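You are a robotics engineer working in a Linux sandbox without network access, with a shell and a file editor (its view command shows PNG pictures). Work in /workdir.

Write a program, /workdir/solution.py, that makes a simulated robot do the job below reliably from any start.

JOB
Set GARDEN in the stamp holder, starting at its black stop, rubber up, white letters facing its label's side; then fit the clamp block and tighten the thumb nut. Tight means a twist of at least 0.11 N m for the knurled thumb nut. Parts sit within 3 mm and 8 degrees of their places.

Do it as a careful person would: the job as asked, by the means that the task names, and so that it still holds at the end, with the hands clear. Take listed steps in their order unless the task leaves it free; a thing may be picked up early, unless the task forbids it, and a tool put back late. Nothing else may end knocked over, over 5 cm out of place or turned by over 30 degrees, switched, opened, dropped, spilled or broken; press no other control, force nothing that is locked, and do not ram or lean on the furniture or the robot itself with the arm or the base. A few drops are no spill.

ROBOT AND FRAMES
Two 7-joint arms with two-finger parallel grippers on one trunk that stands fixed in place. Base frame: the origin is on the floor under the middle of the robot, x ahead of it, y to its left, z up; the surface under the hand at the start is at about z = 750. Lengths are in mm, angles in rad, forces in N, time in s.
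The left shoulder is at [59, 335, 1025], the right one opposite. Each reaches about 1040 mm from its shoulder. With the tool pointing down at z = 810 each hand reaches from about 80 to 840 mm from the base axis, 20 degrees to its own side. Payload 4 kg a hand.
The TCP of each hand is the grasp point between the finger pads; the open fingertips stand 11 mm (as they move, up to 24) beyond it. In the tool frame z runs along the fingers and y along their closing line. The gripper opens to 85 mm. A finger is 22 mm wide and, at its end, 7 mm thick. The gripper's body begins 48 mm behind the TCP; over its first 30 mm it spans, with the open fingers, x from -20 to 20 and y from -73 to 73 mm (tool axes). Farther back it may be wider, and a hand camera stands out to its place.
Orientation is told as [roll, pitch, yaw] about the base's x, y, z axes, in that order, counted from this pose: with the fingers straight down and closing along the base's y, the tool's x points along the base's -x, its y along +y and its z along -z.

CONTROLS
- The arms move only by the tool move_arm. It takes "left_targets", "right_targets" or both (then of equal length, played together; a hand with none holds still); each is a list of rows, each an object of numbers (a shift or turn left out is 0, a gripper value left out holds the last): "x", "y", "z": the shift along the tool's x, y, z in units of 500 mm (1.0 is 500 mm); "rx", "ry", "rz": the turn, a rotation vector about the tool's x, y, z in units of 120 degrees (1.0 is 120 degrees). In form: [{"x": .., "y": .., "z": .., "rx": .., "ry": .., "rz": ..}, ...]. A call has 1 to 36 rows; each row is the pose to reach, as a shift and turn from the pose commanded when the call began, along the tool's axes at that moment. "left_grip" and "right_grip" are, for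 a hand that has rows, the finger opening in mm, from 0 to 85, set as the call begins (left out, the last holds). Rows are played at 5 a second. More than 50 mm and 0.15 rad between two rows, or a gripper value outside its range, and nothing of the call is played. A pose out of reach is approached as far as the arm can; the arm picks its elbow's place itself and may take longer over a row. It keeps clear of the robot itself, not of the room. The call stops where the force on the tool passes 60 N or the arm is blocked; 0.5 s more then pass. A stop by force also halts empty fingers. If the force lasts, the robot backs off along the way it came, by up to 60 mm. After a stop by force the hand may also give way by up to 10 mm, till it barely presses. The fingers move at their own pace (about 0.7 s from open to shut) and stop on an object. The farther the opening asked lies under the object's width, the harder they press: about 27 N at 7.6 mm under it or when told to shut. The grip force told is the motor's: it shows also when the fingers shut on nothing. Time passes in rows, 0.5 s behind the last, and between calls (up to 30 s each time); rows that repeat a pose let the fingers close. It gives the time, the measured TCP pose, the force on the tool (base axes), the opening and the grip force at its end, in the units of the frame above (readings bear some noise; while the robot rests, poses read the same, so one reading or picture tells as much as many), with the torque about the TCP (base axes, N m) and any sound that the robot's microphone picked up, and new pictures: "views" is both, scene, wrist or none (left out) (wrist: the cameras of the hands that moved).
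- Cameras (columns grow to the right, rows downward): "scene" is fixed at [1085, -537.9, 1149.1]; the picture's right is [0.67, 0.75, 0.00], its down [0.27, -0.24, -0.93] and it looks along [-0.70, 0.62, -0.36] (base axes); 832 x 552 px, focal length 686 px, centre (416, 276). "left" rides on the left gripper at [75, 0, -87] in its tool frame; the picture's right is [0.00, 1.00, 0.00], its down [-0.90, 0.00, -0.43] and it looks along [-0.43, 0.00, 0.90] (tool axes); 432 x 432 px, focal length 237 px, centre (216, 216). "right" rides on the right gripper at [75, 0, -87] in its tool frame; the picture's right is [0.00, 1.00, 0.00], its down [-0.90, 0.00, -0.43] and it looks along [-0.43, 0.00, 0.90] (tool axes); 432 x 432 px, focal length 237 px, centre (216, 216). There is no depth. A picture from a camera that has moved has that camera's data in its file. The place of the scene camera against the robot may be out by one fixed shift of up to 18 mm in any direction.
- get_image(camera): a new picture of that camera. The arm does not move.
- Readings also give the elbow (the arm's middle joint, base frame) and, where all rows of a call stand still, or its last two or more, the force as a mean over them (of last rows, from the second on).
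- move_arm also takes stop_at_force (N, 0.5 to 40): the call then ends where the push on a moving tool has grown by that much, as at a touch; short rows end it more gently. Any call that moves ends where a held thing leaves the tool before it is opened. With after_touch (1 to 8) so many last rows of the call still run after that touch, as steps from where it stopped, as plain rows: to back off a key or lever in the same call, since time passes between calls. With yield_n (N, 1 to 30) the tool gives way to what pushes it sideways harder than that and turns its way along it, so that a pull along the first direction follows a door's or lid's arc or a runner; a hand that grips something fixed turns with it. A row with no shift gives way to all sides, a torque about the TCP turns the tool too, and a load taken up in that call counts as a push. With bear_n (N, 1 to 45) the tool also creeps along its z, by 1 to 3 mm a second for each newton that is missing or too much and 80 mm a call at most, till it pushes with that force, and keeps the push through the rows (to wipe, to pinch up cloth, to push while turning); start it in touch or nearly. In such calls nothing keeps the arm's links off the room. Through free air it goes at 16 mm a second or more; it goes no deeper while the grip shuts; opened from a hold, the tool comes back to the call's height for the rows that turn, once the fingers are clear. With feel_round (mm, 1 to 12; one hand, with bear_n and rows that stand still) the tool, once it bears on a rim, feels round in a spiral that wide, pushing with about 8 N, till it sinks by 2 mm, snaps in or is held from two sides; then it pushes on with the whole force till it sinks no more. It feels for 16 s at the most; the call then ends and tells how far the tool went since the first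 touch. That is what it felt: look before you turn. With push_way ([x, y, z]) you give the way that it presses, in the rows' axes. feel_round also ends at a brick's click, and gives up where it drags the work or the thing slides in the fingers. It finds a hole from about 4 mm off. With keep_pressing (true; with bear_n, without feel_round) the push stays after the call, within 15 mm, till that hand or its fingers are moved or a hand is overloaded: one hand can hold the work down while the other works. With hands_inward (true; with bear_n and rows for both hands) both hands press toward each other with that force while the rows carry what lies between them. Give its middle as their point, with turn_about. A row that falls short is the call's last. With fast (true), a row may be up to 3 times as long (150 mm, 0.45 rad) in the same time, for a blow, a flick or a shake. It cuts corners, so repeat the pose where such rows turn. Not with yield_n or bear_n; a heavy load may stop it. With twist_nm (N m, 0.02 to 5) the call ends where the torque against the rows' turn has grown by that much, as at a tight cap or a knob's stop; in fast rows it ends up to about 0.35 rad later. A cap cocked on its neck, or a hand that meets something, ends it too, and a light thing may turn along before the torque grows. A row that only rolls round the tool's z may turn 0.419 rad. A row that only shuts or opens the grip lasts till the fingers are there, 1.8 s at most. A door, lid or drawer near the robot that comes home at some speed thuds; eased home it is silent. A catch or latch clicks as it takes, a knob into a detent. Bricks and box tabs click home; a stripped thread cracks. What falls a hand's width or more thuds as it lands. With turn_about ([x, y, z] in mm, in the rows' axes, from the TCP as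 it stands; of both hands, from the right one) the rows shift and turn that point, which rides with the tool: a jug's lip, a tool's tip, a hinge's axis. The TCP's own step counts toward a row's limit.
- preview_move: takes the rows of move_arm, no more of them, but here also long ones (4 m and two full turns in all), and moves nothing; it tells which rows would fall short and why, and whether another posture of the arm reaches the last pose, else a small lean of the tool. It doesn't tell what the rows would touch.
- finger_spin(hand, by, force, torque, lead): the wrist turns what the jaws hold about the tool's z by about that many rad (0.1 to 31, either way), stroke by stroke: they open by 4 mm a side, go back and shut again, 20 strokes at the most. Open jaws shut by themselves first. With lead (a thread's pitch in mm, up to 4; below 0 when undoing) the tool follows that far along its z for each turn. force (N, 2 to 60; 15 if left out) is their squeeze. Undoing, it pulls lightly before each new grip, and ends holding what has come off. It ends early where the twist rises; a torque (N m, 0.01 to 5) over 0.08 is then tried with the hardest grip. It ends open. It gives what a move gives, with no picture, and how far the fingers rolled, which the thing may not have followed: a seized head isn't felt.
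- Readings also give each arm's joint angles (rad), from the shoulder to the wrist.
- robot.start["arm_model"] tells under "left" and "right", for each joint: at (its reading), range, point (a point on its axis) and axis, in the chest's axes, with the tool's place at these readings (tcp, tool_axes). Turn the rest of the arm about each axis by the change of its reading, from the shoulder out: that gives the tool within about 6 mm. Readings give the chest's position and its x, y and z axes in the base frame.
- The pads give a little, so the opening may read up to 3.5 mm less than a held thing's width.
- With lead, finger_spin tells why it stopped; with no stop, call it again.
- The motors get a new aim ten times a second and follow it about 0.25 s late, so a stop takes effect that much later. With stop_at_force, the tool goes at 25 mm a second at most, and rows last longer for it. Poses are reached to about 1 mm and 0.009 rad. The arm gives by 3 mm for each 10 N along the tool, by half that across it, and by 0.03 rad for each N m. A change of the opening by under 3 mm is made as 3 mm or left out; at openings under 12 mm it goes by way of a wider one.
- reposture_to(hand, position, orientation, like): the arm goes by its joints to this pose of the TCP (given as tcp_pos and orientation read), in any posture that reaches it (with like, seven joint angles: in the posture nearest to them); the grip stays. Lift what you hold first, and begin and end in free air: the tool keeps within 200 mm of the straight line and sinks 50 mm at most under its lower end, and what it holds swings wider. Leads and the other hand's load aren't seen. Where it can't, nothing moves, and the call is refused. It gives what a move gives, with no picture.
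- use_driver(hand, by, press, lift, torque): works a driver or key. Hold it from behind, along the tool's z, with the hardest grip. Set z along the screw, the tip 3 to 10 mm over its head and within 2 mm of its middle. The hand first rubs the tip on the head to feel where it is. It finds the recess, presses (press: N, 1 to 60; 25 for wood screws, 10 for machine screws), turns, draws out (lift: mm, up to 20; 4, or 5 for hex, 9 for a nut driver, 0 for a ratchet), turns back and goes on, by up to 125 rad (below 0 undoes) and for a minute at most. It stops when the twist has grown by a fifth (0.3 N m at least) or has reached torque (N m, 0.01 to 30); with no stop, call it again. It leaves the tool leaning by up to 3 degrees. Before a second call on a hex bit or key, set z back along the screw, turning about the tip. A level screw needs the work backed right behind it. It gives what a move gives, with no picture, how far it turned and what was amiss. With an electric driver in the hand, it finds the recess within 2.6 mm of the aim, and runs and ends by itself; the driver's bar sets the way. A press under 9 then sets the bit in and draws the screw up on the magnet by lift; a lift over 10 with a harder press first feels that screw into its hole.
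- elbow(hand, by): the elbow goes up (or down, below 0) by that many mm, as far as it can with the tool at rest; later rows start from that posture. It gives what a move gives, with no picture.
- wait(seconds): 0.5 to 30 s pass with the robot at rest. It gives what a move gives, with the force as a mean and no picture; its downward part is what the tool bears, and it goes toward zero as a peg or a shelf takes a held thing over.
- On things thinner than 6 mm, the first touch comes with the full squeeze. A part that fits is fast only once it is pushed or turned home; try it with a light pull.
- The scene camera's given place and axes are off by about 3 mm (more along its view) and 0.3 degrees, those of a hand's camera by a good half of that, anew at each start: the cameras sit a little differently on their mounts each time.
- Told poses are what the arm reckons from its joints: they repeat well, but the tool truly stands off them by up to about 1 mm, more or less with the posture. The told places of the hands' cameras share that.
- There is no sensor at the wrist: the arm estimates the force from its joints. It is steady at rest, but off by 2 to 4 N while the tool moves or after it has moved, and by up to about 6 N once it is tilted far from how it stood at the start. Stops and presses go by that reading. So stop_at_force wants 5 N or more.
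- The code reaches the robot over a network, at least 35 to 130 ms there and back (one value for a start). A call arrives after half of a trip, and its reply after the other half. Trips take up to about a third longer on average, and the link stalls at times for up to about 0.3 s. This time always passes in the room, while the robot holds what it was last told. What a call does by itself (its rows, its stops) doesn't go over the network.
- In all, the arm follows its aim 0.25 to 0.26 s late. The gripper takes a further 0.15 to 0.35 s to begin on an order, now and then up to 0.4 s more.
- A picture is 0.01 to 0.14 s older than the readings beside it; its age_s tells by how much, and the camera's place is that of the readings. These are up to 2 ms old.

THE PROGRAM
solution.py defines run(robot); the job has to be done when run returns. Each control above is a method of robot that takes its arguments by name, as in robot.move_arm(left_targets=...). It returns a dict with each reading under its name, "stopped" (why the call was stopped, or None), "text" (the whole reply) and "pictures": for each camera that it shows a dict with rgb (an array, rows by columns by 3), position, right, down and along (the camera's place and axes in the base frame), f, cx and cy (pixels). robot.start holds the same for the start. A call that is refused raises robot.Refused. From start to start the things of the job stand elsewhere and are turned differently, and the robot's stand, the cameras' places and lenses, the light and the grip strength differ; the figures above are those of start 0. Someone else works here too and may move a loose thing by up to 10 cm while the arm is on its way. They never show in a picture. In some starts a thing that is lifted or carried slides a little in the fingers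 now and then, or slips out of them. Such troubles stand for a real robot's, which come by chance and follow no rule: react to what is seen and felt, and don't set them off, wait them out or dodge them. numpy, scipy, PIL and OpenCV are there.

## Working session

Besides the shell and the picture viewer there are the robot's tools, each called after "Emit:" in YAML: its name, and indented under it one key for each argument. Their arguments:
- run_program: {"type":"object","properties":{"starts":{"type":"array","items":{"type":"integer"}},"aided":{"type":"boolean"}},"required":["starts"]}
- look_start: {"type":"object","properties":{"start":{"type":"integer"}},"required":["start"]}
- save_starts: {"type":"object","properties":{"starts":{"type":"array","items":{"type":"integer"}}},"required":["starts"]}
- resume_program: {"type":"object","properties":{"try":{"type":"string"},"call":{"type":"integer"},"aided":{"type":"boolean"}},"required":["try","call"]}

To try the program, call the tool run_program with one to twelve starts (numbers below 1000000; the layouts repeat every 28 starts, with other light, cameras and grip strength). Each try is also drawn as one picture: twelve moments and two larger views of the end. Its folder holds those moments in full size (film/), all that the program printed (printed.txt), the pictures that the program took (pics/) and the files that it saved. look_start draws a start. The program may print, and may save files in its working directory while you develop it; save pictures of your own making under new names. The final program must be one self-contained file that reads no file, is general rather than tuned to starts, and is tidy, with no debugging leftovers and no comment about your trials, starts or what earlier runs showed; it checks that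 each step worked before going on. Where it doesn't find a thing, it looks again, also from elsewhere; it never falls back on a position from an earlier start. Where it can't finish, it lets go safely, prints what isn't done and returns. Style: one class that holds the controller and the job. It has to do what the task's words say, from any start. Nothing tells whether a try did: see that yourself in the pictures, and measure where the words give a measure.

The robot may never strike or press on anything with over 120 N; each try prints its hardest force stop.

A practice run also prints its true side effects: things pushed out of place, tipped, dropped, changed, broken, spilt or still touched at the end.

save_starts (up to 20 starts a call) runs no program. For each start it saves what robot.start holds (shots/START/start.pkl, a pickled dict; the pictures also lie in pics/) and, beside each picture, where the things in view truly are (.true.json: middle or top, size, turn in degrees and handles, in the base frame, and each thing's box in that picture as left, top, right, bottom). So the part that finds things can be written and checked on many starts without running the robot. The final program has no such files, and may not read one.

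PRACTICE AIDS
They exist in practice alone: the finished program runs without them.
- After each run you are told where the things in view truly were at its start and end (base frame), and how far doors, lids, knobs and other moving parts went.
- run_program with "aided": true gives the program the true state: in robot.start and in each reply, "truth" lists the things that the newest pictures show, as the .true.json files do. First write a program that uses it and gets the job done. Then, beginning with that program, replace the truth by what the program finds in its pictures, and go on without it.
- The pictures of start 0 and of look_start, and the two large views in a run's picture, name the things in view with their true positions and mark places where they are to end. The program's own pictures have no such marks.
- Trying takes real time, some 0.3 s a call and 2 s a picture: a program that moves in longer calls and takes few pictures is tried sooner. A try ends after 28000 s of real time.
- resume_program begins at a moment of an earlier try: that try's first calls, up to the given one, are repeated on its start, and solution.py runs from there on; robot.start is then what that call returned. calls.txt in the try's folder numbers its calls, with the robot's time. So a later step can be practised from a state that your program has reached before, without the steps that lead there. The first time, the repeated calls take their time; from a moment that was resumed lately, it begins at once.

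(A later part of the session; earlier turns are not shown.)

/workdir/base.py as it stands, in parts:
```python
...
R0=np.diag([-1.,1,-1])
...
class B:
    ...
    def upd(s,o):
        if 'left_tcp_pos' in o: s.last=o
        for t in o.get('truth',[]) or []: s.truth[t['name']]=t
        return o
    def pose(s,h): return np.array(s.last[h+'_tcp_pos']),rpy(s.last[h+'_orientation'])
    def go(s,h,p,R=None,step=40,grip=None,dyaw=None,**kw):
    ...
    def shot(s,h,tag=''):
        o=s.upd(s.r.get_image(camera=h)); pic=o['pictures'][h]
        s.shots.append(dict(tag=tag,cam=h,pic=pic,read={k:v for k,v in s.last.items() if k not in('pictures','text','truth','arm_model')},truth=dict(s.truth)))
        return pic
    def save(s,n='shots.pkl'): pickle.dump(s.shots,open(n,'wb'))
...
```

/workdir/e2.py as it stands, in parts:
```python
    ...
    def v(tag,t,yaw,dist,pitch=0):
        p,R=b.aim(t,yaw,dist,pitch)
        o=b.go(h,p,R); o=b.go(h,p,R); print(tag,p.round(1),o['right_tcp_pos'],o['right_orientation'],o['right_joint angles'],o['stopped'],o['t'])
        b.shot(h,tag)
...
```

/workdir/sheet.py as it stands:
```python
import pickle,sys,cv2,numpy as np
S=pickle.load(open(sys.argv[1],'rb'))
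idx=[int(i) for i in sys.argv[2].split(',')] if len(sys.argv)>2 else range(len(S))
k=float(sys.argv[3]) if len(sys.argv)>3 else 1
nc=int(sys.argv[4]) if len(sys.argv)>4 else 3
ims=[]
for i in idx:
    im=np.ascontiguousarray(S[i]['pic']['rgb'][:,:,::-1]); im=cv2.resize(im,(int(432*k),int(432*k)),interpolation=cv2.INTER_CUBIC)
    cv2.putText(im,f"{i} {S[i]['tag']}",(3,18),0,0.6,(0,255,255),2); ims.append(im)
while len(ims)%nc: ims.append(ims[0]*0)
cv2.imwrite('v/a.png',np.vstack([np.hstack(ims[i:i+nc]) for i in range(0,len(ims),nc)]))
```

```bash
cd /workdir; head -32 runs/005_start0/printed.txt; python3 sheet.py runs/005_start0/shots.pkl 0,2,3,4,6,11,12,13,14,15,16,20 1 4
```

```text
{'stopped': None, 'text': 'right hand would fall short: row 2, 3 (row 2: joint 4, 7 at its end (1 is at the shoulder); short by 273.0 mm and 0.0 rad; another posture of the arm reaches the last pose)', 'right hand would fall short': 'row 2, 3 (row 2: joint 4, 7 at its end (1 is at the shoulder); short by 273.0 mm and 0.0 rad; another posture of the arm reaches the last pose)', 'truth': [{'name': 'stamp holder', 'centre': [679.0, -134.0, 779.0], 'size': [200.0, 44.0, 40.0], 'yaw': 38.0, 'tilt': 0, 'foot_top_z': [759.0, 799.0]}, {'name': 'letter g block', 'centre': [693.0, 43.0, 775.0], 'size': [20.0, 20.0, 33.0], 'yaw': -22.0, 'tilt': 0, 'foot_top_z': [759.0, 792.0]}, {'name': 'letter a block', 'centre': [608.0, 256.0, 766.0], 'size': [20.0, 20.0, 33.0], 'yaw': 118.0, 'tilt': 0, 'foot_top_z': [750.0, 783.0]}, {'name': 'letter r block', 'centre': [528.0, -82.0, 775.0], 'size': [20.0, 20.0, 33.0], 'yaw': 137.0, 'tilt': 0, 'foot_top_z': [759.0, 792.0]}, {'name': 'letter d block', 'centre': [483.0, -125.0, 775.0], 'size': [20.0, 20.0, 33.0], 'yaw': 22.0, 'tilt': 0, 'foot_top_z': [759.0, 792.0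]}, {'name': 'letter e block', 'centre': [671.0, 215.0, 775.0], 'size': [20.0, 20.0, 33.0], 'yaw': 66.0, 'tilt': 0, 'foot_top_z': [759.0, 792.0]}, {'name': 'letter n block', 'centre': [568.0, 92.0, 775.0], 'size': [20.0, 20.0, 33.0], 'yaw': -73.0, 'tilt': 0, 'foot_top_z': [759.0, 792.0]}, {'name': 'clamp block', 'centre': [541.0, -184.0, 767.0], 'size': [64.0, 20.0, 17.0], 'yaw': -33.0, 'tilt': 0, 'foot_top_z': [759.0, 776.0]}, {'name': 'knurled thumb nut', 'centre': [688.0, -273.0, 765.0], 'size': [22.0, 22.0, 13.0], 'yaw': -167.0, 'tilt': 0, 'foot_top_z': [759.0, 772.0]}, {'name': 'letter o block', 'centre': [578.0, -239.0, 775.0], 'size': [20.0, 20.0, 33.0], 'yaw': -86.0, 'tilt': 0, 'foot_top_z': [759.0, 792.0]}, {'name': 'letter s block', 'centre': [577.0, 166.0, 775.0], 'size': [20.0, 20.0, 33.0], 'yaw': -86.0, 'tilt': 0, 'foot_top_z': [759.0, 792.0]}, {'name': 'letter t block', 'centre': [643.0, -309.0, 775.0], 'size': [20.0, 20.0, 33.0], 'yaw': -83.0, 'tilt': 0, 'foot_top_z': [759.0, 792.0]}, {'name': 'green craft board', 'centre': [587.0, -69.0, 754.0], 'size': [580.0, 235.0, 9.0], 'yaw': -90.0, 'tilt': 0, 'foot_top_z': [750.0, 759.0]}], 'pictures': {}}
{'stopped': None, 'text': 'every row is in reach', 'every row is in reach': '', 'truth': [{'name': 'stamp holder', 'centre': [679.0, -134.0, 779.0], 'size': [200.0, 44.0, 40.0], 'yaw': 38.0, 'tilt': 0, 'foot_top_z': [759.0, 799.0]}, {'name': 'letter g block', 'centre': [693.0, 43.0, 775.0], 'size': [20.0, 20.0, 33.0], 'yaw': -22.0, 'tilt': 0, 'foot_top_z': [759.0, 792.0]}, {'name': 'letter a block', 'centre': [608.0, 256.0, 766.0], 'size': [20.0, 20.0, 33.0], 'yaw': 118.0, 'tilt': 0, 'foot_top_z': [750.0, 783.0]}, {'name': 'letter r block', 'centre': [528.0, -82.0, 775.0], 'size': [20.0, 20.0, 33.0], 'yaw': 137.0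, 'tilt': 0, 'foot_top_z': [759.0, 792.0]}, {'name': 'letter d block', 'centre': [483.0, -125.0, 775.0], 'size': [20.0, 20.0, 33.0], 'yaw': 22.0, 'tilt': 0, 'foot_top_z': [759.0, 792.0]}, {'name': 'letter e block', 'centre': [671.0, 215.0, 775.0], 'size': [20.0, 20.0, 33.0], 'yaw': 66.0, 'tilt': 0, 'foot_top_z': [759.0, 792.0]}, {'name': 'letter n block', 'centre': [568.0, 92.0, 775.0], 'size': [20.0, 20.0, 33.0], 'yaw': -73.0, 'tilt': 0, 'foot_top_z': [759.0, 792.0]}, {'name': 'clamp block', 'centre': [541.0, -184.0, 767.0], 'size': [64.0, 20.0, 17.0], 'yaw': -33.0, 'tilt': 0, 'foot_top_z': [759.0, 776.0]}, {'name': 'knurled thumb nut', 'centre': [688.0, -273.0, 765.0], 'size': [22.0, 22.0, 13.0], 'yaw': -167.0, 'tilt': 0, 'foot_top_z': [759.0, 772.0]}, {'name': 'letter o block', 'centre': [578.0, -239.0, 775.0], 'size': [20.0, 20.0, 33.0], 'yaw': -86.0, 'tilt': 0, 'foot_top_z': [759.0, 792.0]}, {'name': 'letter s block', 'centre': [577.0, 166.0, 775.0], 'size': [20.0, 20.0, 33.0], 'yaw': -86.0, 'tilt': 0, 'foot_top_z': [759.0, 792.0]}, {'name': 'letter t block', 'centre': [643.0, -309.0, 775.0], 'size': [20.0, 20.0, 33.0], 'yaw': -83.0, 'tilt': 0, 'foot_top_z': [759.0, 792.0]}, {'name': 'green craft board', 'centre': [587.0, -69.0, 754.0], 'size': [580.0, 235.0, 9.0], 'yaw': -90.0, 'tilt': 0, 'foot_top_z': [750.0, 759.0]}], 'pictures': {}}
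err [ 0.1  0.2 -0.4] [-0.005  0.     0.   ] 2.7
err [-0.2  0.   0. ] [ 0.004  0.005 -0.   ] 3.5
err [-0.2 -0.1 -0.1] [ 0.003 -0.009  0.002] 4.2
err [-0.2 -0.1  0. ] [ 0.004  0.005 -0.   ] 5.0
wait [-0.2  0.   0. ] [-0.003 -0.002 -0.   ] [2.0, 0.1, -0.8]
wait [-0.3  0.  -0.1] [-0.003 -0.002 -0.   ] [2.1, 0.1, -0.7]
85 85.1 [600.5, -30.0, 770.6] [0.2, -0.2, 0.1] [0.0, -1.7, 1.1] stopped in row 15 (right hand): the force on the tool changed by as much as was asked; the commanded pose now lies on the row's line, as far along as the tool got 13.9
    [600.5, -29.9, 770.6] [0.0, -1.8, 0.9]
    [599.2, -30.6, 795.0] [0.9, -0.7, -1.3]
64 64.4 [599.9, -29.8, 777.5] [0.5, -1.4, -0.4] [0.1, -0.1, 1.7] stopped in row 11 (right hand): the force on the tool changed by as much as was asked; the commanded pose now lies on the row's line, as far along as the tool got 21.3
    [599.9, -29.8, 777.6] [0.1, -0.3, 1.3]
    [601.0, -30.0, 794.7] [0.1, -0.8, 0.1]
44 44.4 [599.3, -29.7, 781.6] [-0.1, 0.0, -0.9] [2.2, -1.8, 0.9] stopped in row 10 (right hand): the force on the tool changed by as much as was asked; the commanded pose now lies on the row's line, as far along as the tool got 28.4
    [599.3, -29.6, 781.6] [2.2, -1.8, 0.5]
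    [599.9, -31.1, 794.4] [2.6, -1.2, -3.3]
30 30.4 [600.2, -29.8, 783.1] [2.3, -1.6, -3.5] [0.5, -1.5, -0.2] stopped in row 8 (right hand): the force on the tool changed by as much as was asked; the commanded pose now lies on the row's line, as far along as the tool got 35.2
    [600.3, -29.7, 783.1] [0.6, -1.5, -0.7]
    [599.8, -30.1, 794.8] [1.2, -1.5, -1.1]
20 20.5 [600.5, -30.4, 783.7] [0.8, -1.3, -0.8] [0.5, -1.2, 2.6] stopped in row 8 (right hand): the force on the tool changed by as much as was asked; the commanded pose now lies on the row's line, as far along as the tool got 41.8
    [600.5, -30.3, 783.7] [0.6, -1.0, 2.3]
    [599.8, -30.1, 794.8] [1.5, -2.8, -0.9]
12 12.4 [600.0, -30.1, 784.0] [1.5, -2.8, -0.7] [-1.2, -1.6, 0.7] stopped in row 8 (right hand): the force on the tool changed by as much as was asked; the commanded pose now lies on the row's line, as far along as the tool got 48.6
    [600.0, -30.0, 784.0] [-0.9, -1.5, 0.3]
    [599.7, -29.3, 794.8] [1.0, -1.7, -3.9]
0 0.0 [600.7, -30.4, 783.7] [1.2, -1.4, -2.3] [-0.7, -1.1, 0.7] stopped in row 8 (right hand): the force on the tool changed by as much as was asked; the commanded pose now lies on the row's line, as far along as the tool got 55.3
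    [600.8, -30.3, 783.7] [-0.5, -0.7, 0.3]
    [599.4, -30.1, 794.6] [-0.1, -1.4, -0.6]
stop [ 639.4 -166.3  841. ] [639.7, -165.8, 841.4] [-0.002, -0.002, 0.398] [-0.134, 1.103, -1.03, 1.148, 0.908, 1.333, 2.738] None 60.7
stud [ 718.2 -104.7  841. ] [718.4, -103.9, 841.2] [0.0, 0.002, 0.398] [0.15, 1.276, -0.972, 0.525, 0.911, 1.553, 2.962] None 62.7
clamp [ 550.7 -179.9  833.4] [550.8, -179.9, 833.0] [0.0, -0.004, 0.403] [-0.258, 0.988, -1.063, 1.546, 0.918, 1.164, 2.55] None 66.7
```

View /workdir/v/a.png

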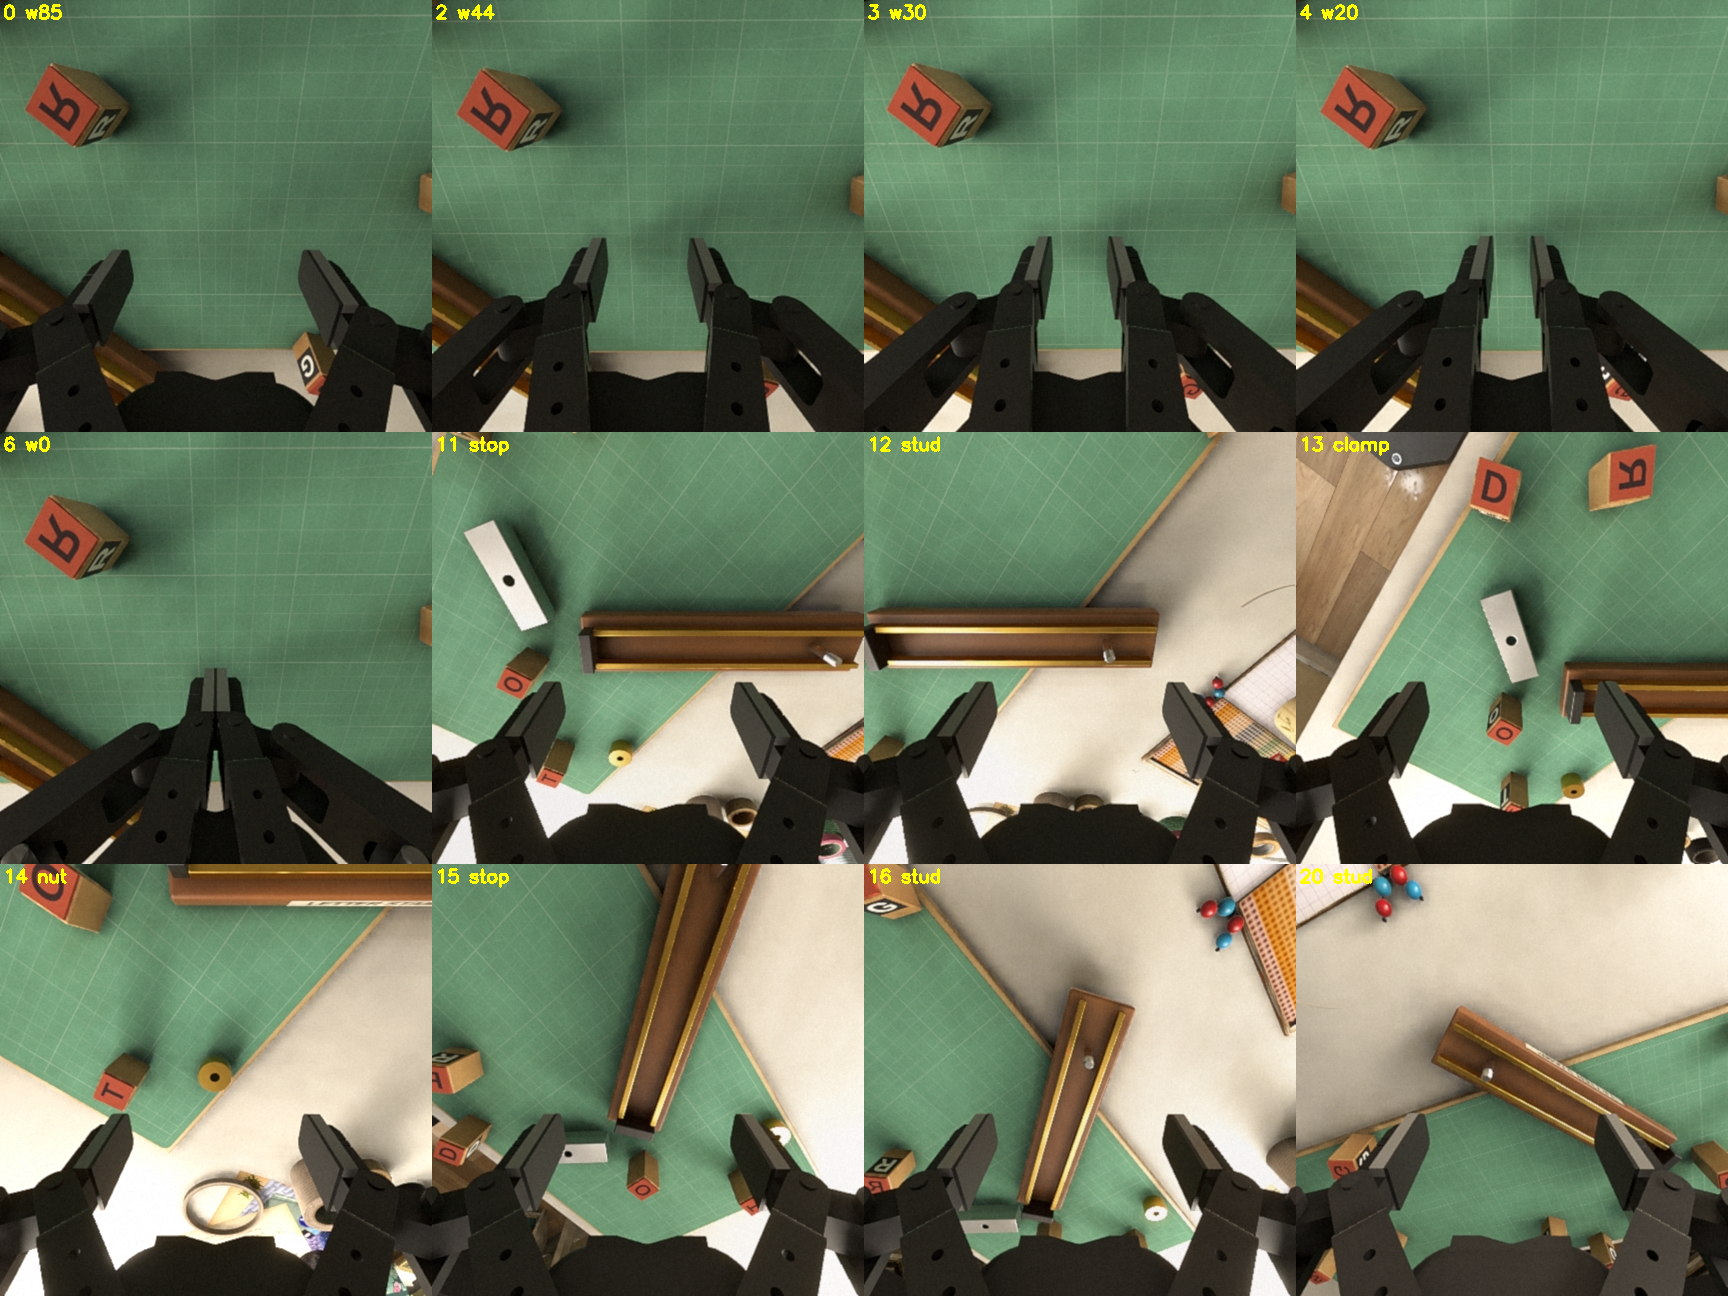

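```bash
cd /workdir; cat > dv.py <<'E'
import numpy as np,cv2,pickle
from scipy.spatial.transform import Rotation as Rot
def Rz(a): return Rot.from_euler('z',a).as_matrix()
def proj(pic,P):
    A=np.array([pic['right'],pic['down'],pic['along']]); q=(P-pic['position'])@A.T
    return q[...,:2]/q[...,2:]*pic['f']+[pic['cx']-.5,pic['cy']-.5]
def rect(pic,o,ex,ey,xr,yr,k):
    xs=np.arange(xr[0]*k,xr[1]*k)/k; ys=np.arange(yr[1]*k,yr[0]*k,-1)/k
    P=o+xs[None,:,None]*ex+ys[:,None,None]*ey
    uv=proj(pic,P).astype(np.float32)
    return cv2.remap(pic['rgb'],uv[...,0],uv[...,1],cv2.INTER_CUBIC)
def grid(im,xr,yr,k,st=10):
    im=np.ascontiguousarray(im[:,:,::-1])
    for x in range(int(np.ceil(xr[0]/st)*st),xr[1],st):
        for y in range(int(np.ceil(yr[0]/st)*st),yr[1],st):
            cv2.circle(im,(int((x-xr[0])*k),int((yr[1]-y)*k)),1,(255,255,0) if x and y else (255,0,255),-1)
    return im
E
python3 -c "
from dv import *
S=pickle.load(open('runs/005_start0/shots.pkl','rb'))
print([(i,s['tag']) for i,s in enumerate(S)])
R=Rz(np.radians(38));o=np.array([679,-134,782.])
ims=[grid(rect(S[i]['pic'],o,R[:,0],R[:,1],(-110,110),(-28,28),7),(-110,110),(-28,28),7) for i in (7,15)]
R=Rz(np.radians(-33));o=np.array([541,-184,776.])
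c=[grid(rect(S[i]['pic'],o,R[:,0],R[:,1],(-36,37),(-20,20),7),(-36,37),(-20,20),7) for i in (9,13,17,21,25,3)]
r=[np.hstack(c[:3]),np.hstack(c[3:])]
r=[cv2.copyMakeBorder(x,0,0,0,ims[0].shape[1]-x.shape[1],0) for x in r]
cv2.imwrite('v/a.png',np.vstack(ims+r))
"
```

```text
[(0, 'w85'), (1, 'w64'), (2, 'w44'), (3, 'w30'), (4, 'w20'), (5, 'w12'), (6, 'w0'), (7, 'stop'), (8, 'stud'), (9, 'clamp'), (10, 'nut'), (11, 'stop'), (12, 'stud'), (13, 'clamp'), (14, 'nut'), (15, 'stop'), (16, 'stud'), (17, 'clamp'), (18, 'nut'), (19, 'stop'), (20, 'stud'), (21, 'clamp'), (22, 'nut'), (23, 'stop'), (24, 'stud'), (25, 'clamp')]
```

View /workdir/v/a.png

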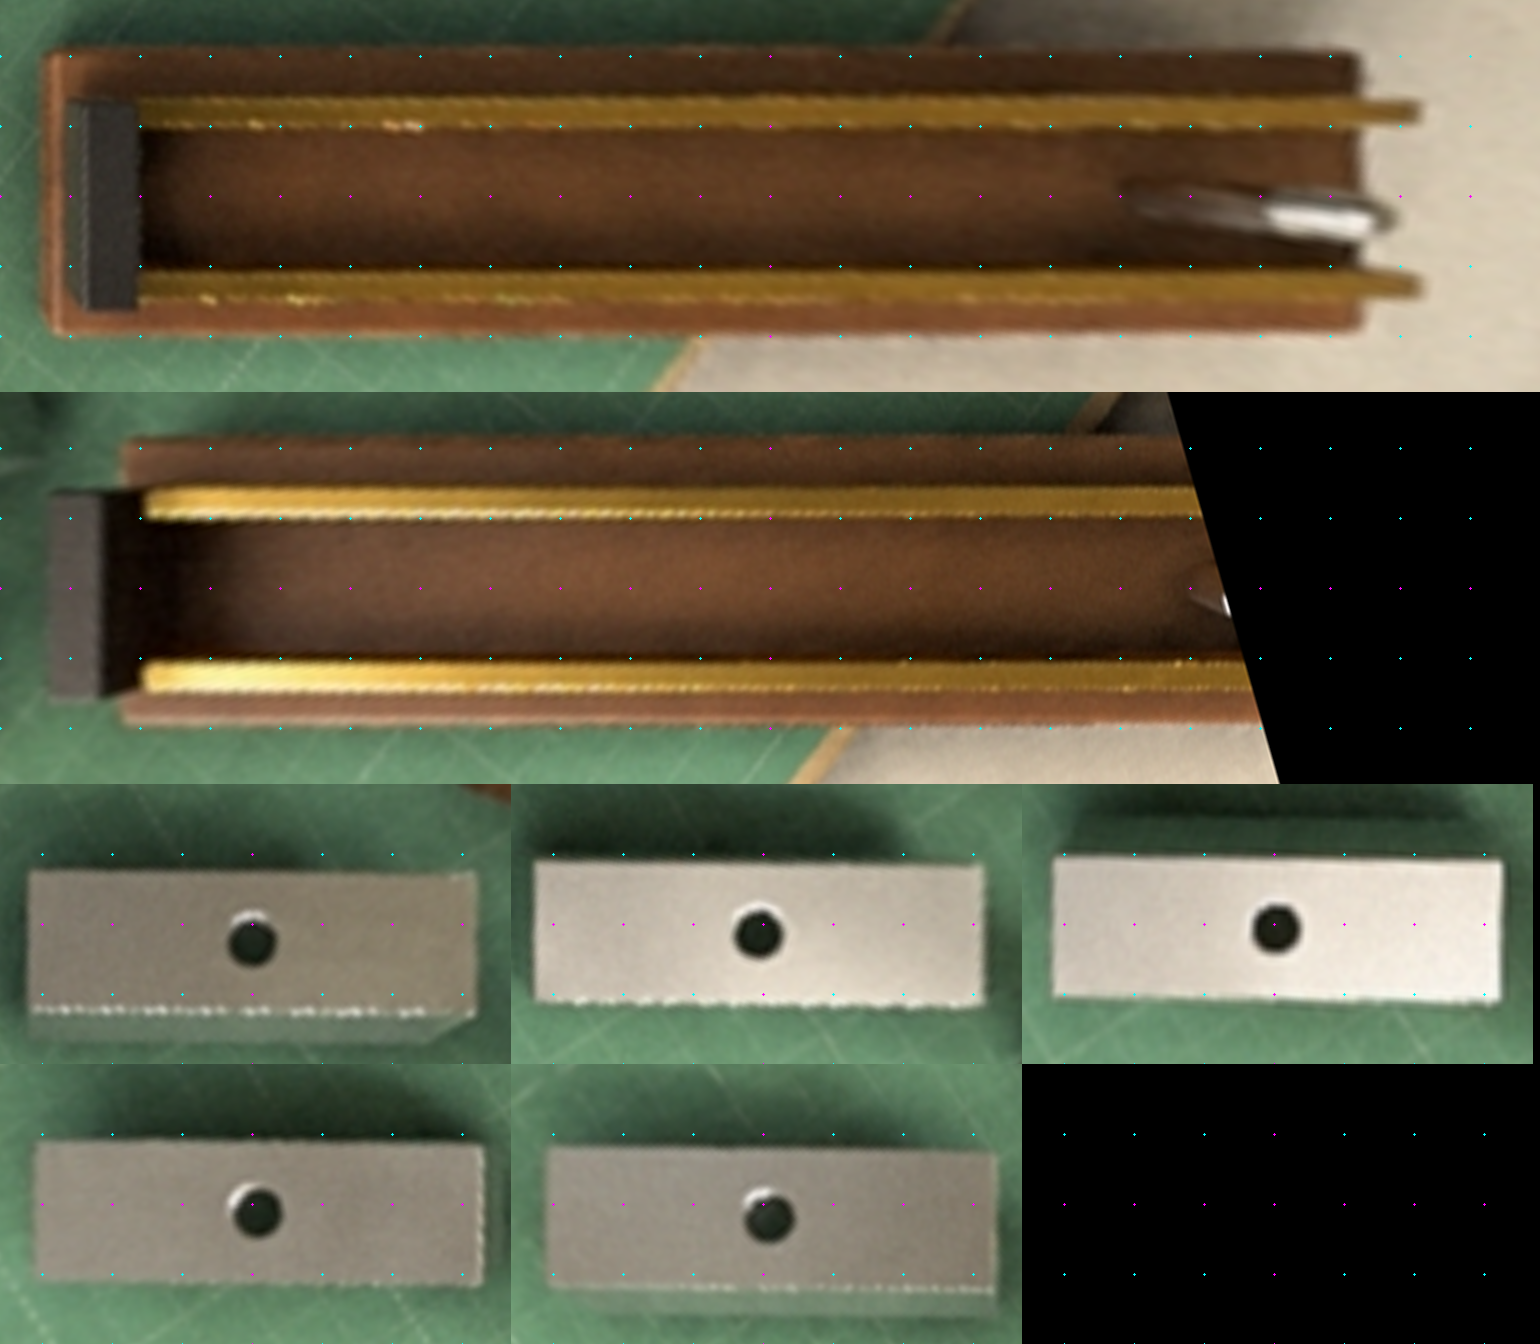

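```bash
cd /workdir; cat > e3.py <<'E'
def run(robot):
    b=B(robot); h='right'
    T=b.truth
    H=np.array(T['stamp holder']['centre']); y=np.radians(T['stamp holder']['yaw'])
    R=Rz(y-np.pi)@R0
    b.go(h,[600,-130,950],Rz(-1.2)@R0,grip=58)
    b.go(h,[H[0],H[1],850],R)
    for i in range(3):
        print(b.last['t'],b.last['right_tcp_pos'],b.last['right_orientation']); b.shot(h,'settle'); p=b.shots[-1]['pic']; print('   ',p['position'],p['along'],p['age_s']); b.upd(robot.wait(seconds=0.5))
    b.go(h,[H[0],H[1],759+22.6+3],R,step=15)
    o=b.go(h,b.pose(h)[0],R,grip=30); print(o['right_width'],o['right_grip_force'],o['right_wrist_force'],o['t'])
    o=b.upd(robot.wait(seconds=0.5));print(o['right_width'],o['right_grip_force'],o['right_wrist_force'])
    b.shot(h,'held')
    o=b.go(h,b.pose(h)[0]+[0,0,12],R,step=5); o=b.upd(robot.wait(seconds=1));print(o['right_width'],o['right_wrist_force'],o['right_ft_torque'],b.truth['stamp holder'])
    b.shot(h,'up')
    R=Rz(y+0.7-np.pi)@R0
    o=b.go(h,b.pose(h)[0]+[-65,100,0],R,step=15)
    o=b.go(h,b.pose(h)[0]+[0,0,-15],R,step=2,stop_at_force=6); print(o['text'])
    o=b.go(h,b.pose(h)[0],R,grip=58); o=b.go(h,b.pose(h)[0]+[0,0,100],R)
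    b.shot(h,'end')
    b.save()
E
cat base.py e3.py > solution.py
```

```text
(no output)
```

Emit:
run_program:
  starts: [0]
  aided: true

```text
start 0: the program ran to its end; ended at 25 s after 20 calls; force stops 0; side effects: none; picture: runs/006_start0/film.png
truly, at the start (base frame, mm): stamp holder middle [679.0, -134.0, 779.0], turned 38.0 degrees; letter g block middle [693.0, 43.0, 775.0], turned -22.0 degrees; letter a block middle [608.0, 256.0, 766.0], turned 118.0 degrees; letter r block middle [528.0, -82.0, 775.0], turned 137.0 degrees; letter d block middle [483.0, -125.0, 775.0], turned 22.0 degrees; letter e block middle [671.0, 215.0, 775.0], turned 66.0 degrees; letter n block middle [568.0, 92.0, 775.0], turned -73.0 degrees; clamp block middle [541.0, -184.0, 767.0], turned -33.0 degrees; knurled thumb nut middle [688.0, -273.0, 765.0], turned -167.0 degrees; letter o block middle [578.0, -239.0, 775.0], turned -86.0 degrees; letter s block middle [577.0, 166.0, 775.0], turned -86.0 degrees; letter t block middle [643.0, -309.0, 775.0], turned -83.0 degrees; green craft board middle [587.0, -69.0, 754.0], turned -90.0 degrees
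truly, at the end (base frame, mm): stamp holder middle [614.0, -33.0, 779.0], turned 78.0 degrees; letter g block middle [693.0, 43.0, 775.0], turned -22.0 degrees; letter a block middle [608.0, 256.0, 766.0], turned 118.0 degrees; letter r block middle [528.0, -82.0, 775.0], turned 137.0 degrees; letter d block middle [483.0, -125.0, 775.0], turned 22.0 degrees; letter e block middle [671.0, 215.0, 775.0], turned 66.0 degrees; letter n block middle [568.0, 92.0, 775.0], turned -73.0 degrees; clamp block middle [541.0, -184.0, 767.0], turned -33.0 degrees; knurled thumb nut middle [688.0, -273.0, 765.0], turned -167.0 degrees; green craft board middle [587.0, -69.0, 754.0], turned -90.0 degrees; letter s block middle [577.0, 166.0, 775.0], turned -86.0 degrees; letter o block middle [578.0, -239.0, 775.0], turned -86.0 degrees; curl of backing paper middle [816.0, 12.0, 753.0], its own corners [[845.0, 22.0, 750.0], [797.0, -15.0, 750.0], [797.0, -15.0, 756.0], [845.0, 22.0, 756.0]], 77% lying open; bead page marker middle [842.0, -71.0, 755.0], turned to 0.4 degrees (shut -100.0, open 100.0); bead page marker middle [843.0, -88.0, 755.0], turned to 0.4 degrees (shut -100.0, open 100.0); letter t block middle [643.0, -309.0, 775.0], turned -83.0 degrees
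truly, parts that move: bead page marker turns from -100 (shut) to 100 (open) degrees: 0.4 at the start, 0.4 to 0.4 on the way, 0.4 at the end; bead page marker turns from -100 (shut) to 100 (open) degrees: 0.4 at the start, 0.4 to 0.4 on the way, 0.4 at the end
5.8 [678.1, -133.7, 850.0] [-0.005, -0.002, -2.475]
    [738.  -87.3 937.2] [-0.3438 -0.2633 -0.9014] 0.024
6.9 [678.4, -134.0, 849.8] [-0.005, -0.002, -2.473]
    [737.9 -87.5 936.9] [-0.3436 -0.2638 -0.9013] 0.034
8.1 [678.4, -134.0, 849.8] [-0.005, -0.002, -2.473]
    [738.  -87.5 936.9] [-0.3436 -0.2638 -0.9013] 0.044
43.9 27.0 [1.1, -0.7, 0.3] 12.8
43.9 26.9 [0.1, -0.5, 0.5]
43.9 [-0.2, -1.4, -4.8] [0.19, -0.03, -0.05] {'name': 'stamp holder', 'centre': [679.0, -132.0, 791.0], 'size': [200.0, 44.0, 40.0], 'yaw': 39.0, 'tilt': 1, 'foot_top_z': [770.0, 812.0]}
t: 21.4
left_tcp_pos: [432.5, 155.9, 1058.1]
left_orientation: [0.0, -0.004, 0.0]
left_wrist_force: [0.0, -0.5, 0.1]
left_ft_torque: [0.06, 0.0, -0.03]
left_width: 85.1
left_grip_force: 0.1
left_joint angles: [-0.272, 0.421, -1.054, 1.508, 0.37, 1.424, 2.342]
left_elbow: [218.9, 383.0, 1410.9]
right_tcp_pos: [614.3, -33.7, 784.1]
right_orientation: [-0.001, 0.001, -1.779]
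right_wrist_force: [0.1, -2.1, 0.1]
right_ft_torque: [0.3, 0.02, 0.06]
right_width: 43.9
right_grip_force: 27.3
right_joint angles: [0.241, 1.093, -0.599, 1.066, 0.581, 1.138, 0.548]
right_elbow: [422.9, -247.0, 1222.1]
right joints allow a turn about the tool's z of: [4.363, -2.793]
chest position: [0.1, 0.0, 1024.8]
chest axes: [[1.0, 0.0, 0.0], [0.0, 1.0, 0.0], [0.0, 0.0, 1.0]]
stopped in row 8 (right hand): the force on the tool changed by as much as was asked; the commanded pose now lies on the row's line, as far along as the tool got
```

```bash
cd /workdir; python3 -c "
from dv import *
S=pickle.load(open('runs/005_start0/shots.pkl','rb'))
def z(i,P,r=52):
    u=proj(S[i]['pic'],np.array(P,float)); im=cv2.getRectSubPix(S[i]['pic']['rgb'],(2*r,2*r),(round(u[0]),round(u[1])))
    return cv2.resize(im[:,:,::-1],(416,416),interpolation=cv2.INTER_CUBIC)
a=np.array([np.cos(np.radians(38)),np.sin(np.radians(38)),0]);H=np.array([679,-134,782.])
ims=[z(4,(528,-82,778)),z(9,(483,-125,778),40),z(14,(688,-273,766),26),z(11,(688,-273,766),26),z(11,H+a*62,35),z(16,H+a*70,45),z(11,H-a*90,35),z(13,H-a*90,35)]
cv2.imwrite('v/a.png',np.vstack([np.hstack(ims[:4]),np.hstack(ims[4:])]))
"
```

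```text
(no output)
```

View /workdir/v/a.png

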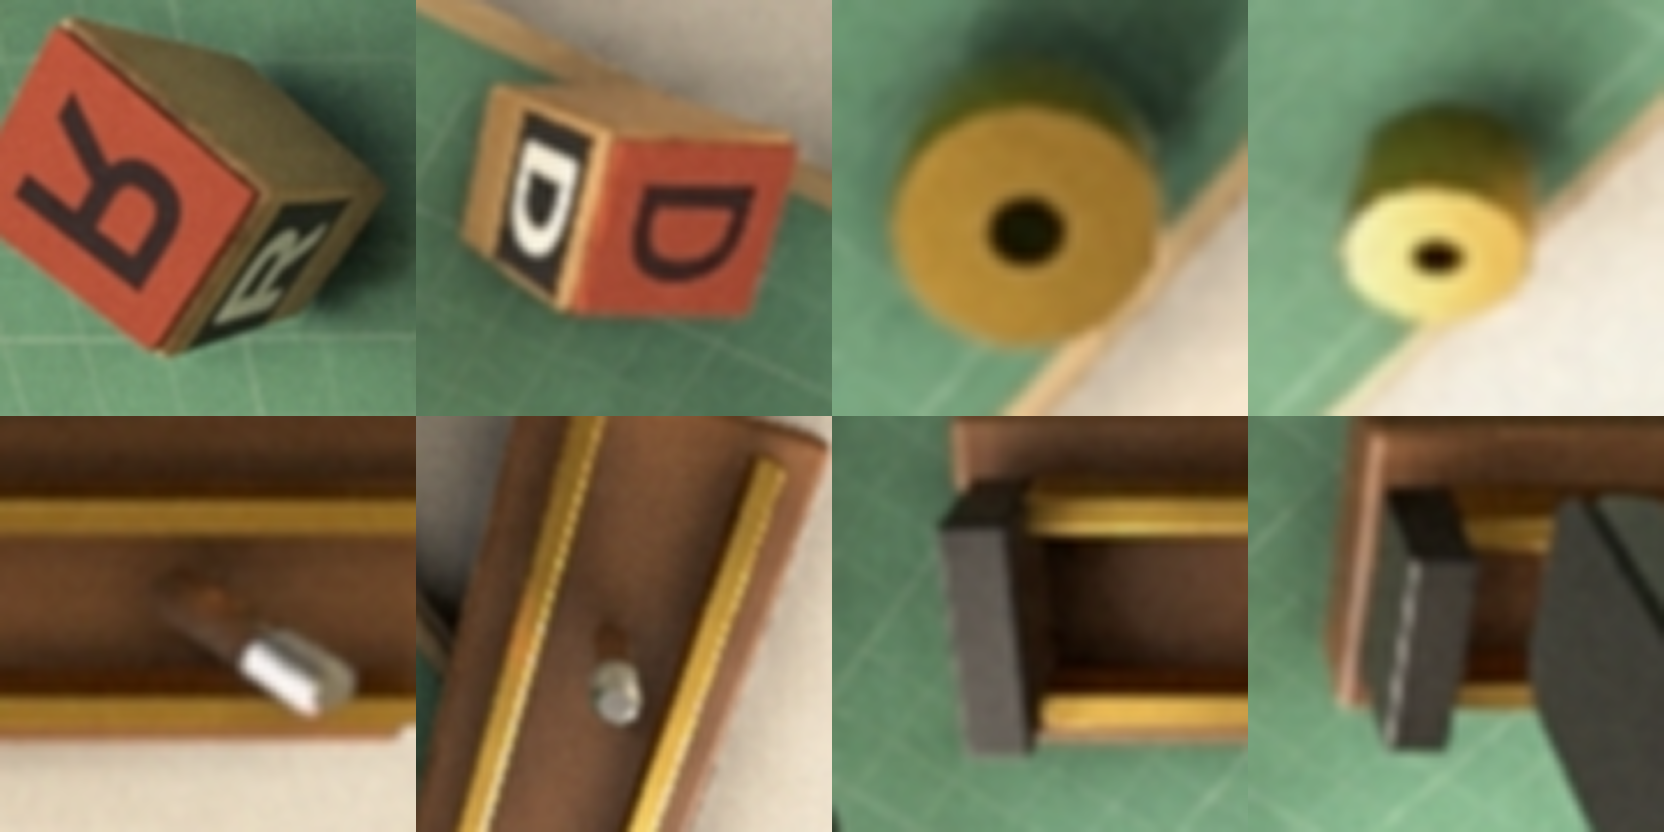

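```bash
cd /workdir; cat > dims.py <<'E'
from dv import *
from scipy.optimize import least_squares
import sys
def T(v):
    M=np.eye(4);M[:3,:3]=Rot.from_rotvec(v[3:]).as_matrix();M[:3,3]=v[:3];return M
def box(lo,hi,ns,skip=()):
    lo=np.array(lo,float);hi=np.array(hi,float);out=[]
    for a in range(3):
        b,c=[k for k in range(3) if k!=a]
        for sb in(0,1):
            for sc in(0,1):
                for t in (np.arange(ns[a])+.5)/max(ns[a],1):
                    p=lo.copy();p[a]=lo[a]+(0.1+0.8*t)*(hi[a]-lo[a]);p[b]=(lo,hi)[sb][b];p[c]=(lo,hi)[sc][c]
                    n1=np.eye(3)[b]*(2*sb-1);n2=np.eye(3)[c]*(2*sc-1)
                    if 'bot' in skip and (n1[2]<0 or n2[2]<0): continue
                    out.append(np.r_[p,np.eye(3)[a],n1,n2,0])
    return np.array(out)
def circ(c,r,nz,n=24,side=1):
    a=np.arange(n)*2*np.pi/n;rad=np.c_[np.cos(a),np.sin(a),0*a];t=np.c_[-np.sin(a),np.cos(a),0*a];z=np.tile([0,0,nz],(n,1))
    return np.c_[c+r*rad,t,z,rad if side else z,0*a]
def cylside(c,r,z0,z1,nz=5,n=36):
    out=[]
    for a in np.arange(n)*2*np.pi/n:
        f=lambda a:np.array([np.cos(a),np.sin(a),0])
        for t in (np.arange(nz)+.5)/nz: out.append(np.r_[c+r*f(a)+[0,0,z0+t*(z1-z0)],0,0,1,f(a-np.pi/n),f(a+np.pi/n),1])
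    return np.array(out)
P0=dict(L=100,W=22,H=14,rin=10.5,rout=14.5,rH=23,rx1=98,sx0=-98,sx1=-90,sW=15,sH=32,stx=63,stH=40,str=3,cl=32,cw=10,cH=17,cr=3.5,nr=11,nH=13,nh=3,bw=10,bH=32.5,pad=9.5,padH=33)
def models(d):
    hb=[([-d['L'],-d['W'],0],[d['L'],d['W'],d['H']]),([d['sx1'],d['rin'],d['H']],[d['rx1'],d['rout'],d['rH']]),([d['sx1'],-d['rout'],d['H']],[d['rx1'],-d['rin'],d['rH']]),([d['sx0'],-d['sW'],d['H']],[d['sx1'],d['sW'],d['sH']])]
    hold=np.vstack([box(*hb[0],(30,10,3)),box(*hb[1],(30,1,1),'bot'),box(*hb[2],(30,1,1),'bot'),box(*hb[3],(3,10,4),'bot'),cylside(np.array([d['stx'],0,0]),d['str'],31,38),circ(np.array([d['stx'],0,d['stH']]),d['str']-.3,1,12)])
    cb=[([-d['cl'],-d['cw'],0],[d['cl'],d['cw'],d['cH']])]
    cl=np.vstack([box(*cb[0],(16,8,0),'bot'),circ(np.array([0,0,d['cH']]),d['cr'],1,16,0)])
    nut=np.vstack([circ(np.array([0,0,d['nH']]),d['nr'],1),circ(np.array([0,0,d['nH']]),d['nh'],1,12,0),cylside(np.zeros(3),d['nr'],2,11)])
    bb=[([-d['bw'],-d['bw'],0],[d['bw'],d['bw'],d['bH']])]
    bl=box(*bb[0],(8,8,10))
    return [(hold,hb),(cl,cb),(nut,[]),(bl,bb),(bl,bb),(bl,bb),(bl,bb)]
def hit(P,C,boxes):
    D=C-P;h=np.zeros(len(P),bool)
    for lo,hi in boxes:
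        lo=np.array(lo)+.3;hi=np.array(hi)-.3
        with np.errstate(all='ignore'): a=(lo-P)/D;b=(hi-P)/D
        t0=np.minimum(a,b).max(1);t1=np.maximum(a,b).min(1);h|=(t0<t1)&(t1>0)&(t0<1)
    return h
S=pickle.load(open('runs/005_start0/shots.pkl','rb'))+pickle.load(open('runs/004_start0/shots.pkl','rb'))
V=[]
for s in S:
    p=s['pic'];M=np.eye(4);M[:3,:3]=Rot.from_matrix(np.array([p['right'],p['down'],p['along']]).T).as_matrix();M[:3,3]=p['position']
    V.append((M,cv2.GaussianBlur(p['rgb'].astype(np.float32),(0,0),.5)))
names=list(P0);obj=np.array([[679,-134,38],[541,-184,-33],[688,-273,0],[528,-82,137],[483,-125,22],[578,-239,-86],[643,-309,-83]],float)
x0=np.r_[np.zeros(7),obj.ravel(),[P0[k] for k in names],np.zeros(6*len(V))]
no=7+obj.size;nd=no+len(names)
def unpack(x):
    Ts=[T(np.r_[o[0],o[1],759,0,0,np.radians(o[2])]) for o in x[7:no].reshape(-1,3)]
    cams=[v[0]@T(np.r_[x[:3],x[3:6]/200])@T(np.r_[e[:3],e[3:]/200]) for v,e in zip(V,x[nd:].reshape(-1,6))]
    return cams,Ts,models(dict(zip(names,x[no:nd]))),237.1+x[6]
def pr(cam,To,P,f):
    A=np.linalg.inv(cam)@To;q=P@A[:3,:3].T+A[:3,3];return q[:,:2]/q[:,2:]*f+215.5,q[:,2]
x=x0.copy()
for k in (4,3,2.5,2,1.5,1.5,1.5):
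    cams,Ts,ms,f=unpack(x);obs=[]
    for vi,cam in enumerate(cams):
        for oi,(E,bx) in enumerate(ms):
            C=(np.linalg.inv(Ts[oi])@cam)[:3,3];D=C-E[:,:3];D/=np.linalg.norm(D,axis=1)[:,None]
            a=(D*E[:,6:9]).sum(1);b=(D*E[:,9:12]).sum(1)
            vis=np.where(E[:,12]>0,a*b<0,(np.maximum(a,b)>0.1))&~hit(E[:,:3],C,bx)
            u,z=pr(cam,Ts[oi],E[:,:3],f);t=pr(cam,Ts[oi],E[:,:3]+E[:,3:6],f)[0]-u;t/=np.linalg.norm(t,axis=1)[:,None];n=t[:,::-1]*[1,-1]
            vis&=(z>50)&(z<230)&(u>6).all(1)&(u[:,0]<426)&(u[:,1]<np.where(abs(u[:,0]-216)<70,340 if vi>6 else 232,232))
            i=np.flatnonzero(vis)
            if len(i)<5: continue
            s=np.arange(-k-1,k+1.01,.5)
            G=u[i,None,None]+s[None,:,None,None]*n[i,None,None]+np.array([-1,0,1])[None,None,:,None]*t[i,None,None]
            G=G.reshape(len(i),-1,2).astype(np.float32)
            prof=cv2.remap(V[vi][1],G[...,0],G[...,1],cv2.INTER_CUBIC).reshape(len(i),len(s),3,3).mean(2)
            g=np.linalg.norm(prof[:,2:]-prof[:,:-2],axis=2);s=s[1:-1]
            pk=(g[:,1:-1]>=g[:,2:])&(g[:,1:-1]>g[:,:-2])
            j=(g[:,1:-1]*pk*np.exp(-.5*(s[1:-1]/k)**2)).argmax(1)+1;r=np.arange(len(i))
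            a,b,c=g[r,j-1],g[r,j],g[r,j+1];off=s[j]+.25*(a-c)/np.minimum(a-2*b+c,-1e-6)
            ok=pk[r,j-1]&(b>8)
            obs.append((vi,oi,i[ok],(u[i]+off[:,None]*n[i])[ok],n[i][ok],np.minimum(b[ok]/25,1)))
    def res(x):
        cams,Ts,ms,f=unpack(x)
        return np.concatenate([((pr(cams[vi],Ts[oi],ms[oi][0][i,:3],f)[0]-m)*n).sum(1)*w for vi,oi,i,m,n,w in obs]+[(x-x0)[:nd]*np.r_[[.05]*6,.05,[.01]*(nd-7)],x[nd:]*np.tile([3,3,3,6,6,6],len(V))])
    import scipy.sparse as sp
    rows=sum(len(o[2]) for o in obs);J=sp.lil_matrix((rows+len(x),len(x)),dtype=int);J[:rows,:nd]=1;r=0
    for o in obs: J[r:r+len(o[2]),nd+6*o[0]:nd+6*o[0]+6]=1;r+=len(o[2])
    J[rows:,:]=sp.eye(len(x))
    from scipy.optimize._numdiff import approx_derivative,group_columns
    J=J.tocsr();grp=group_columns(J)
    for it in range(2):
        r=res(x);A=approx_derivative(res,x,method='2-point',abs_step=1e-4,sparsity=(J,grp));w=1/(1+(r/.5)**2);w[rows:]=1
        A2=sp.diags(w)@A;x=x-np.linalg.solve((A.T@A2).toarray(),A2.T@r)
    r=res(x)[:rows];print(k,rows,np.median(abs(r)).round(3),x[:7].round(2))
print(x[7:no].reshape(-1,3).round(2));print({k:round(float(v),2) for k,v in zip(names,x[no:nd])});print(x[nd:].reshape(-1,6).std(0).round(2))
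E
time python3 dims.py
```

```text
4 9868 0.476 [-0.37  0.05 -0.26 -0.29  0.53  0.17  1.45]
3 9987 0.301 [-0.36  0.09 -0.37 -0.49  0.53  0.22  2.02]
2.5 9991 0.249 [-0.27  0.3  -0.03 -0.34  0.4   0.18  1.8 ]
2 9963 0.228 [-0.24  0.4   0.23 -0.24  0.38  0.12  1.58]
1.5 9812 0.214 [-0.21  0.43  0.45 -0.17  0.35  0.08  1.33]
1.5 9839 0.209 [-0.18  0.51  0.69 -0.08  0.32  0.    1.02]
1.5 9874 0.208 [-0.14  0.58  0.91  0.01  0.29 -0.07  0.73]
[[ 679.63 -134.23   38.05]
 [ 540.44 -185.37  -33.53]
 [ 687.7  -273.88   53.32]
 [ 528.25  -83.18  135.57]
 [ 483.34 -125.31   22.14]
 [ 577.48 -240.09  -85.9 ]
 [ 642.52 -310.    -83.71]]
{'L': 99.29, 'W': 21.97, 'H': 11.95, 'rin': 10.38, 'rout': 14.63, 'rH': 21.29, 'rx1': 95.09, 'sx0': -98.61, 'sx1': -91.08, 'sW': 13.92, 'sH': 29.44, 'stx': 63.42, 'stH': 38.21, 'str': 3.22, 'cl': 31.97, 'cw': 10.1, 'cH': 16.63, 'cr': 3.33, 'nr': 10.67, 'nH': 12.87, 'nh': 2.99, 'bw': 9.72, 'bH': 31.84, 'pad': 9.5, 'padH': 33.0}
[0.21 0.15 0.15 0.03 0.04 0.06]
real	0m17.060s
user	0m16.956s
sys	0m0.235s
```

```bash
cd /workdir; cat > e4.py <<'E'
def run(robot):
    b=B(robot); h='right'
    cmd=list(b.pose(h))
    def go(p,R,step=40,tag='',hold=0,**kw):
        p0,Ra=cmd
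        d=Ra.T@(np.array(p,float)-p0); rv=Rot.from_matrix(Ra.T@R).as_rotvec()
        n=int(max(1,np.ceil(np.linalg.norm(d)/step),np.ceil(np.linalg.norm(rv)/0.14)))
        rows=[dict(zip(['x','y','z','rx','ry','rz'],map(float,np.r_[d/500,rv/np.radians(120)]*(i+1)/n))) for i in range(n)]
        o=b.upd(robot.move_arm(right_targets=rows+rows[-1:]*hold,**kw)); cmd[:]=[np.array(p,float),R]
        q,Q=b.pose(h); e=np.r_[q-p,Rot.from_matrix(Q@R.T).as_rotvec()*1000]
        log.append((tag,e,o['right_wrist_force'],o['right_joint angles'],o['stopped'],o['t']))
        return e
    log=[]
    rng=np.random.default_rng(0)
    for k in range(10):
        P=np.array([rng.uniform(500,700),rng.uniform(-250,0),900]); R=Rz(-rng.uniform(.7,3.0))@R0
        e=go(P,R,tag='long')
        e=go(P,R,tag='same')
        e=go(P-[0,0,30],R,step=15,tag='down30')
        dx=rng.normal(0,.6,2)
        Q=P+[dx[0],dx[1],-30]
        go(Q,R,tag='small')
        go(Q,R,tag='same2',hold=3)
        go(Q-[0,0,3],R,step=1,tag='down3',stop_at_force=6)
        go(Q-[0,0,13],R,step=2,tag='down10',stop_at_force=6)
    pickle.dump(log,open('log.pkl','wb'))
E
cat base.py e4.py > solution.py
```

```text
(no output)
```

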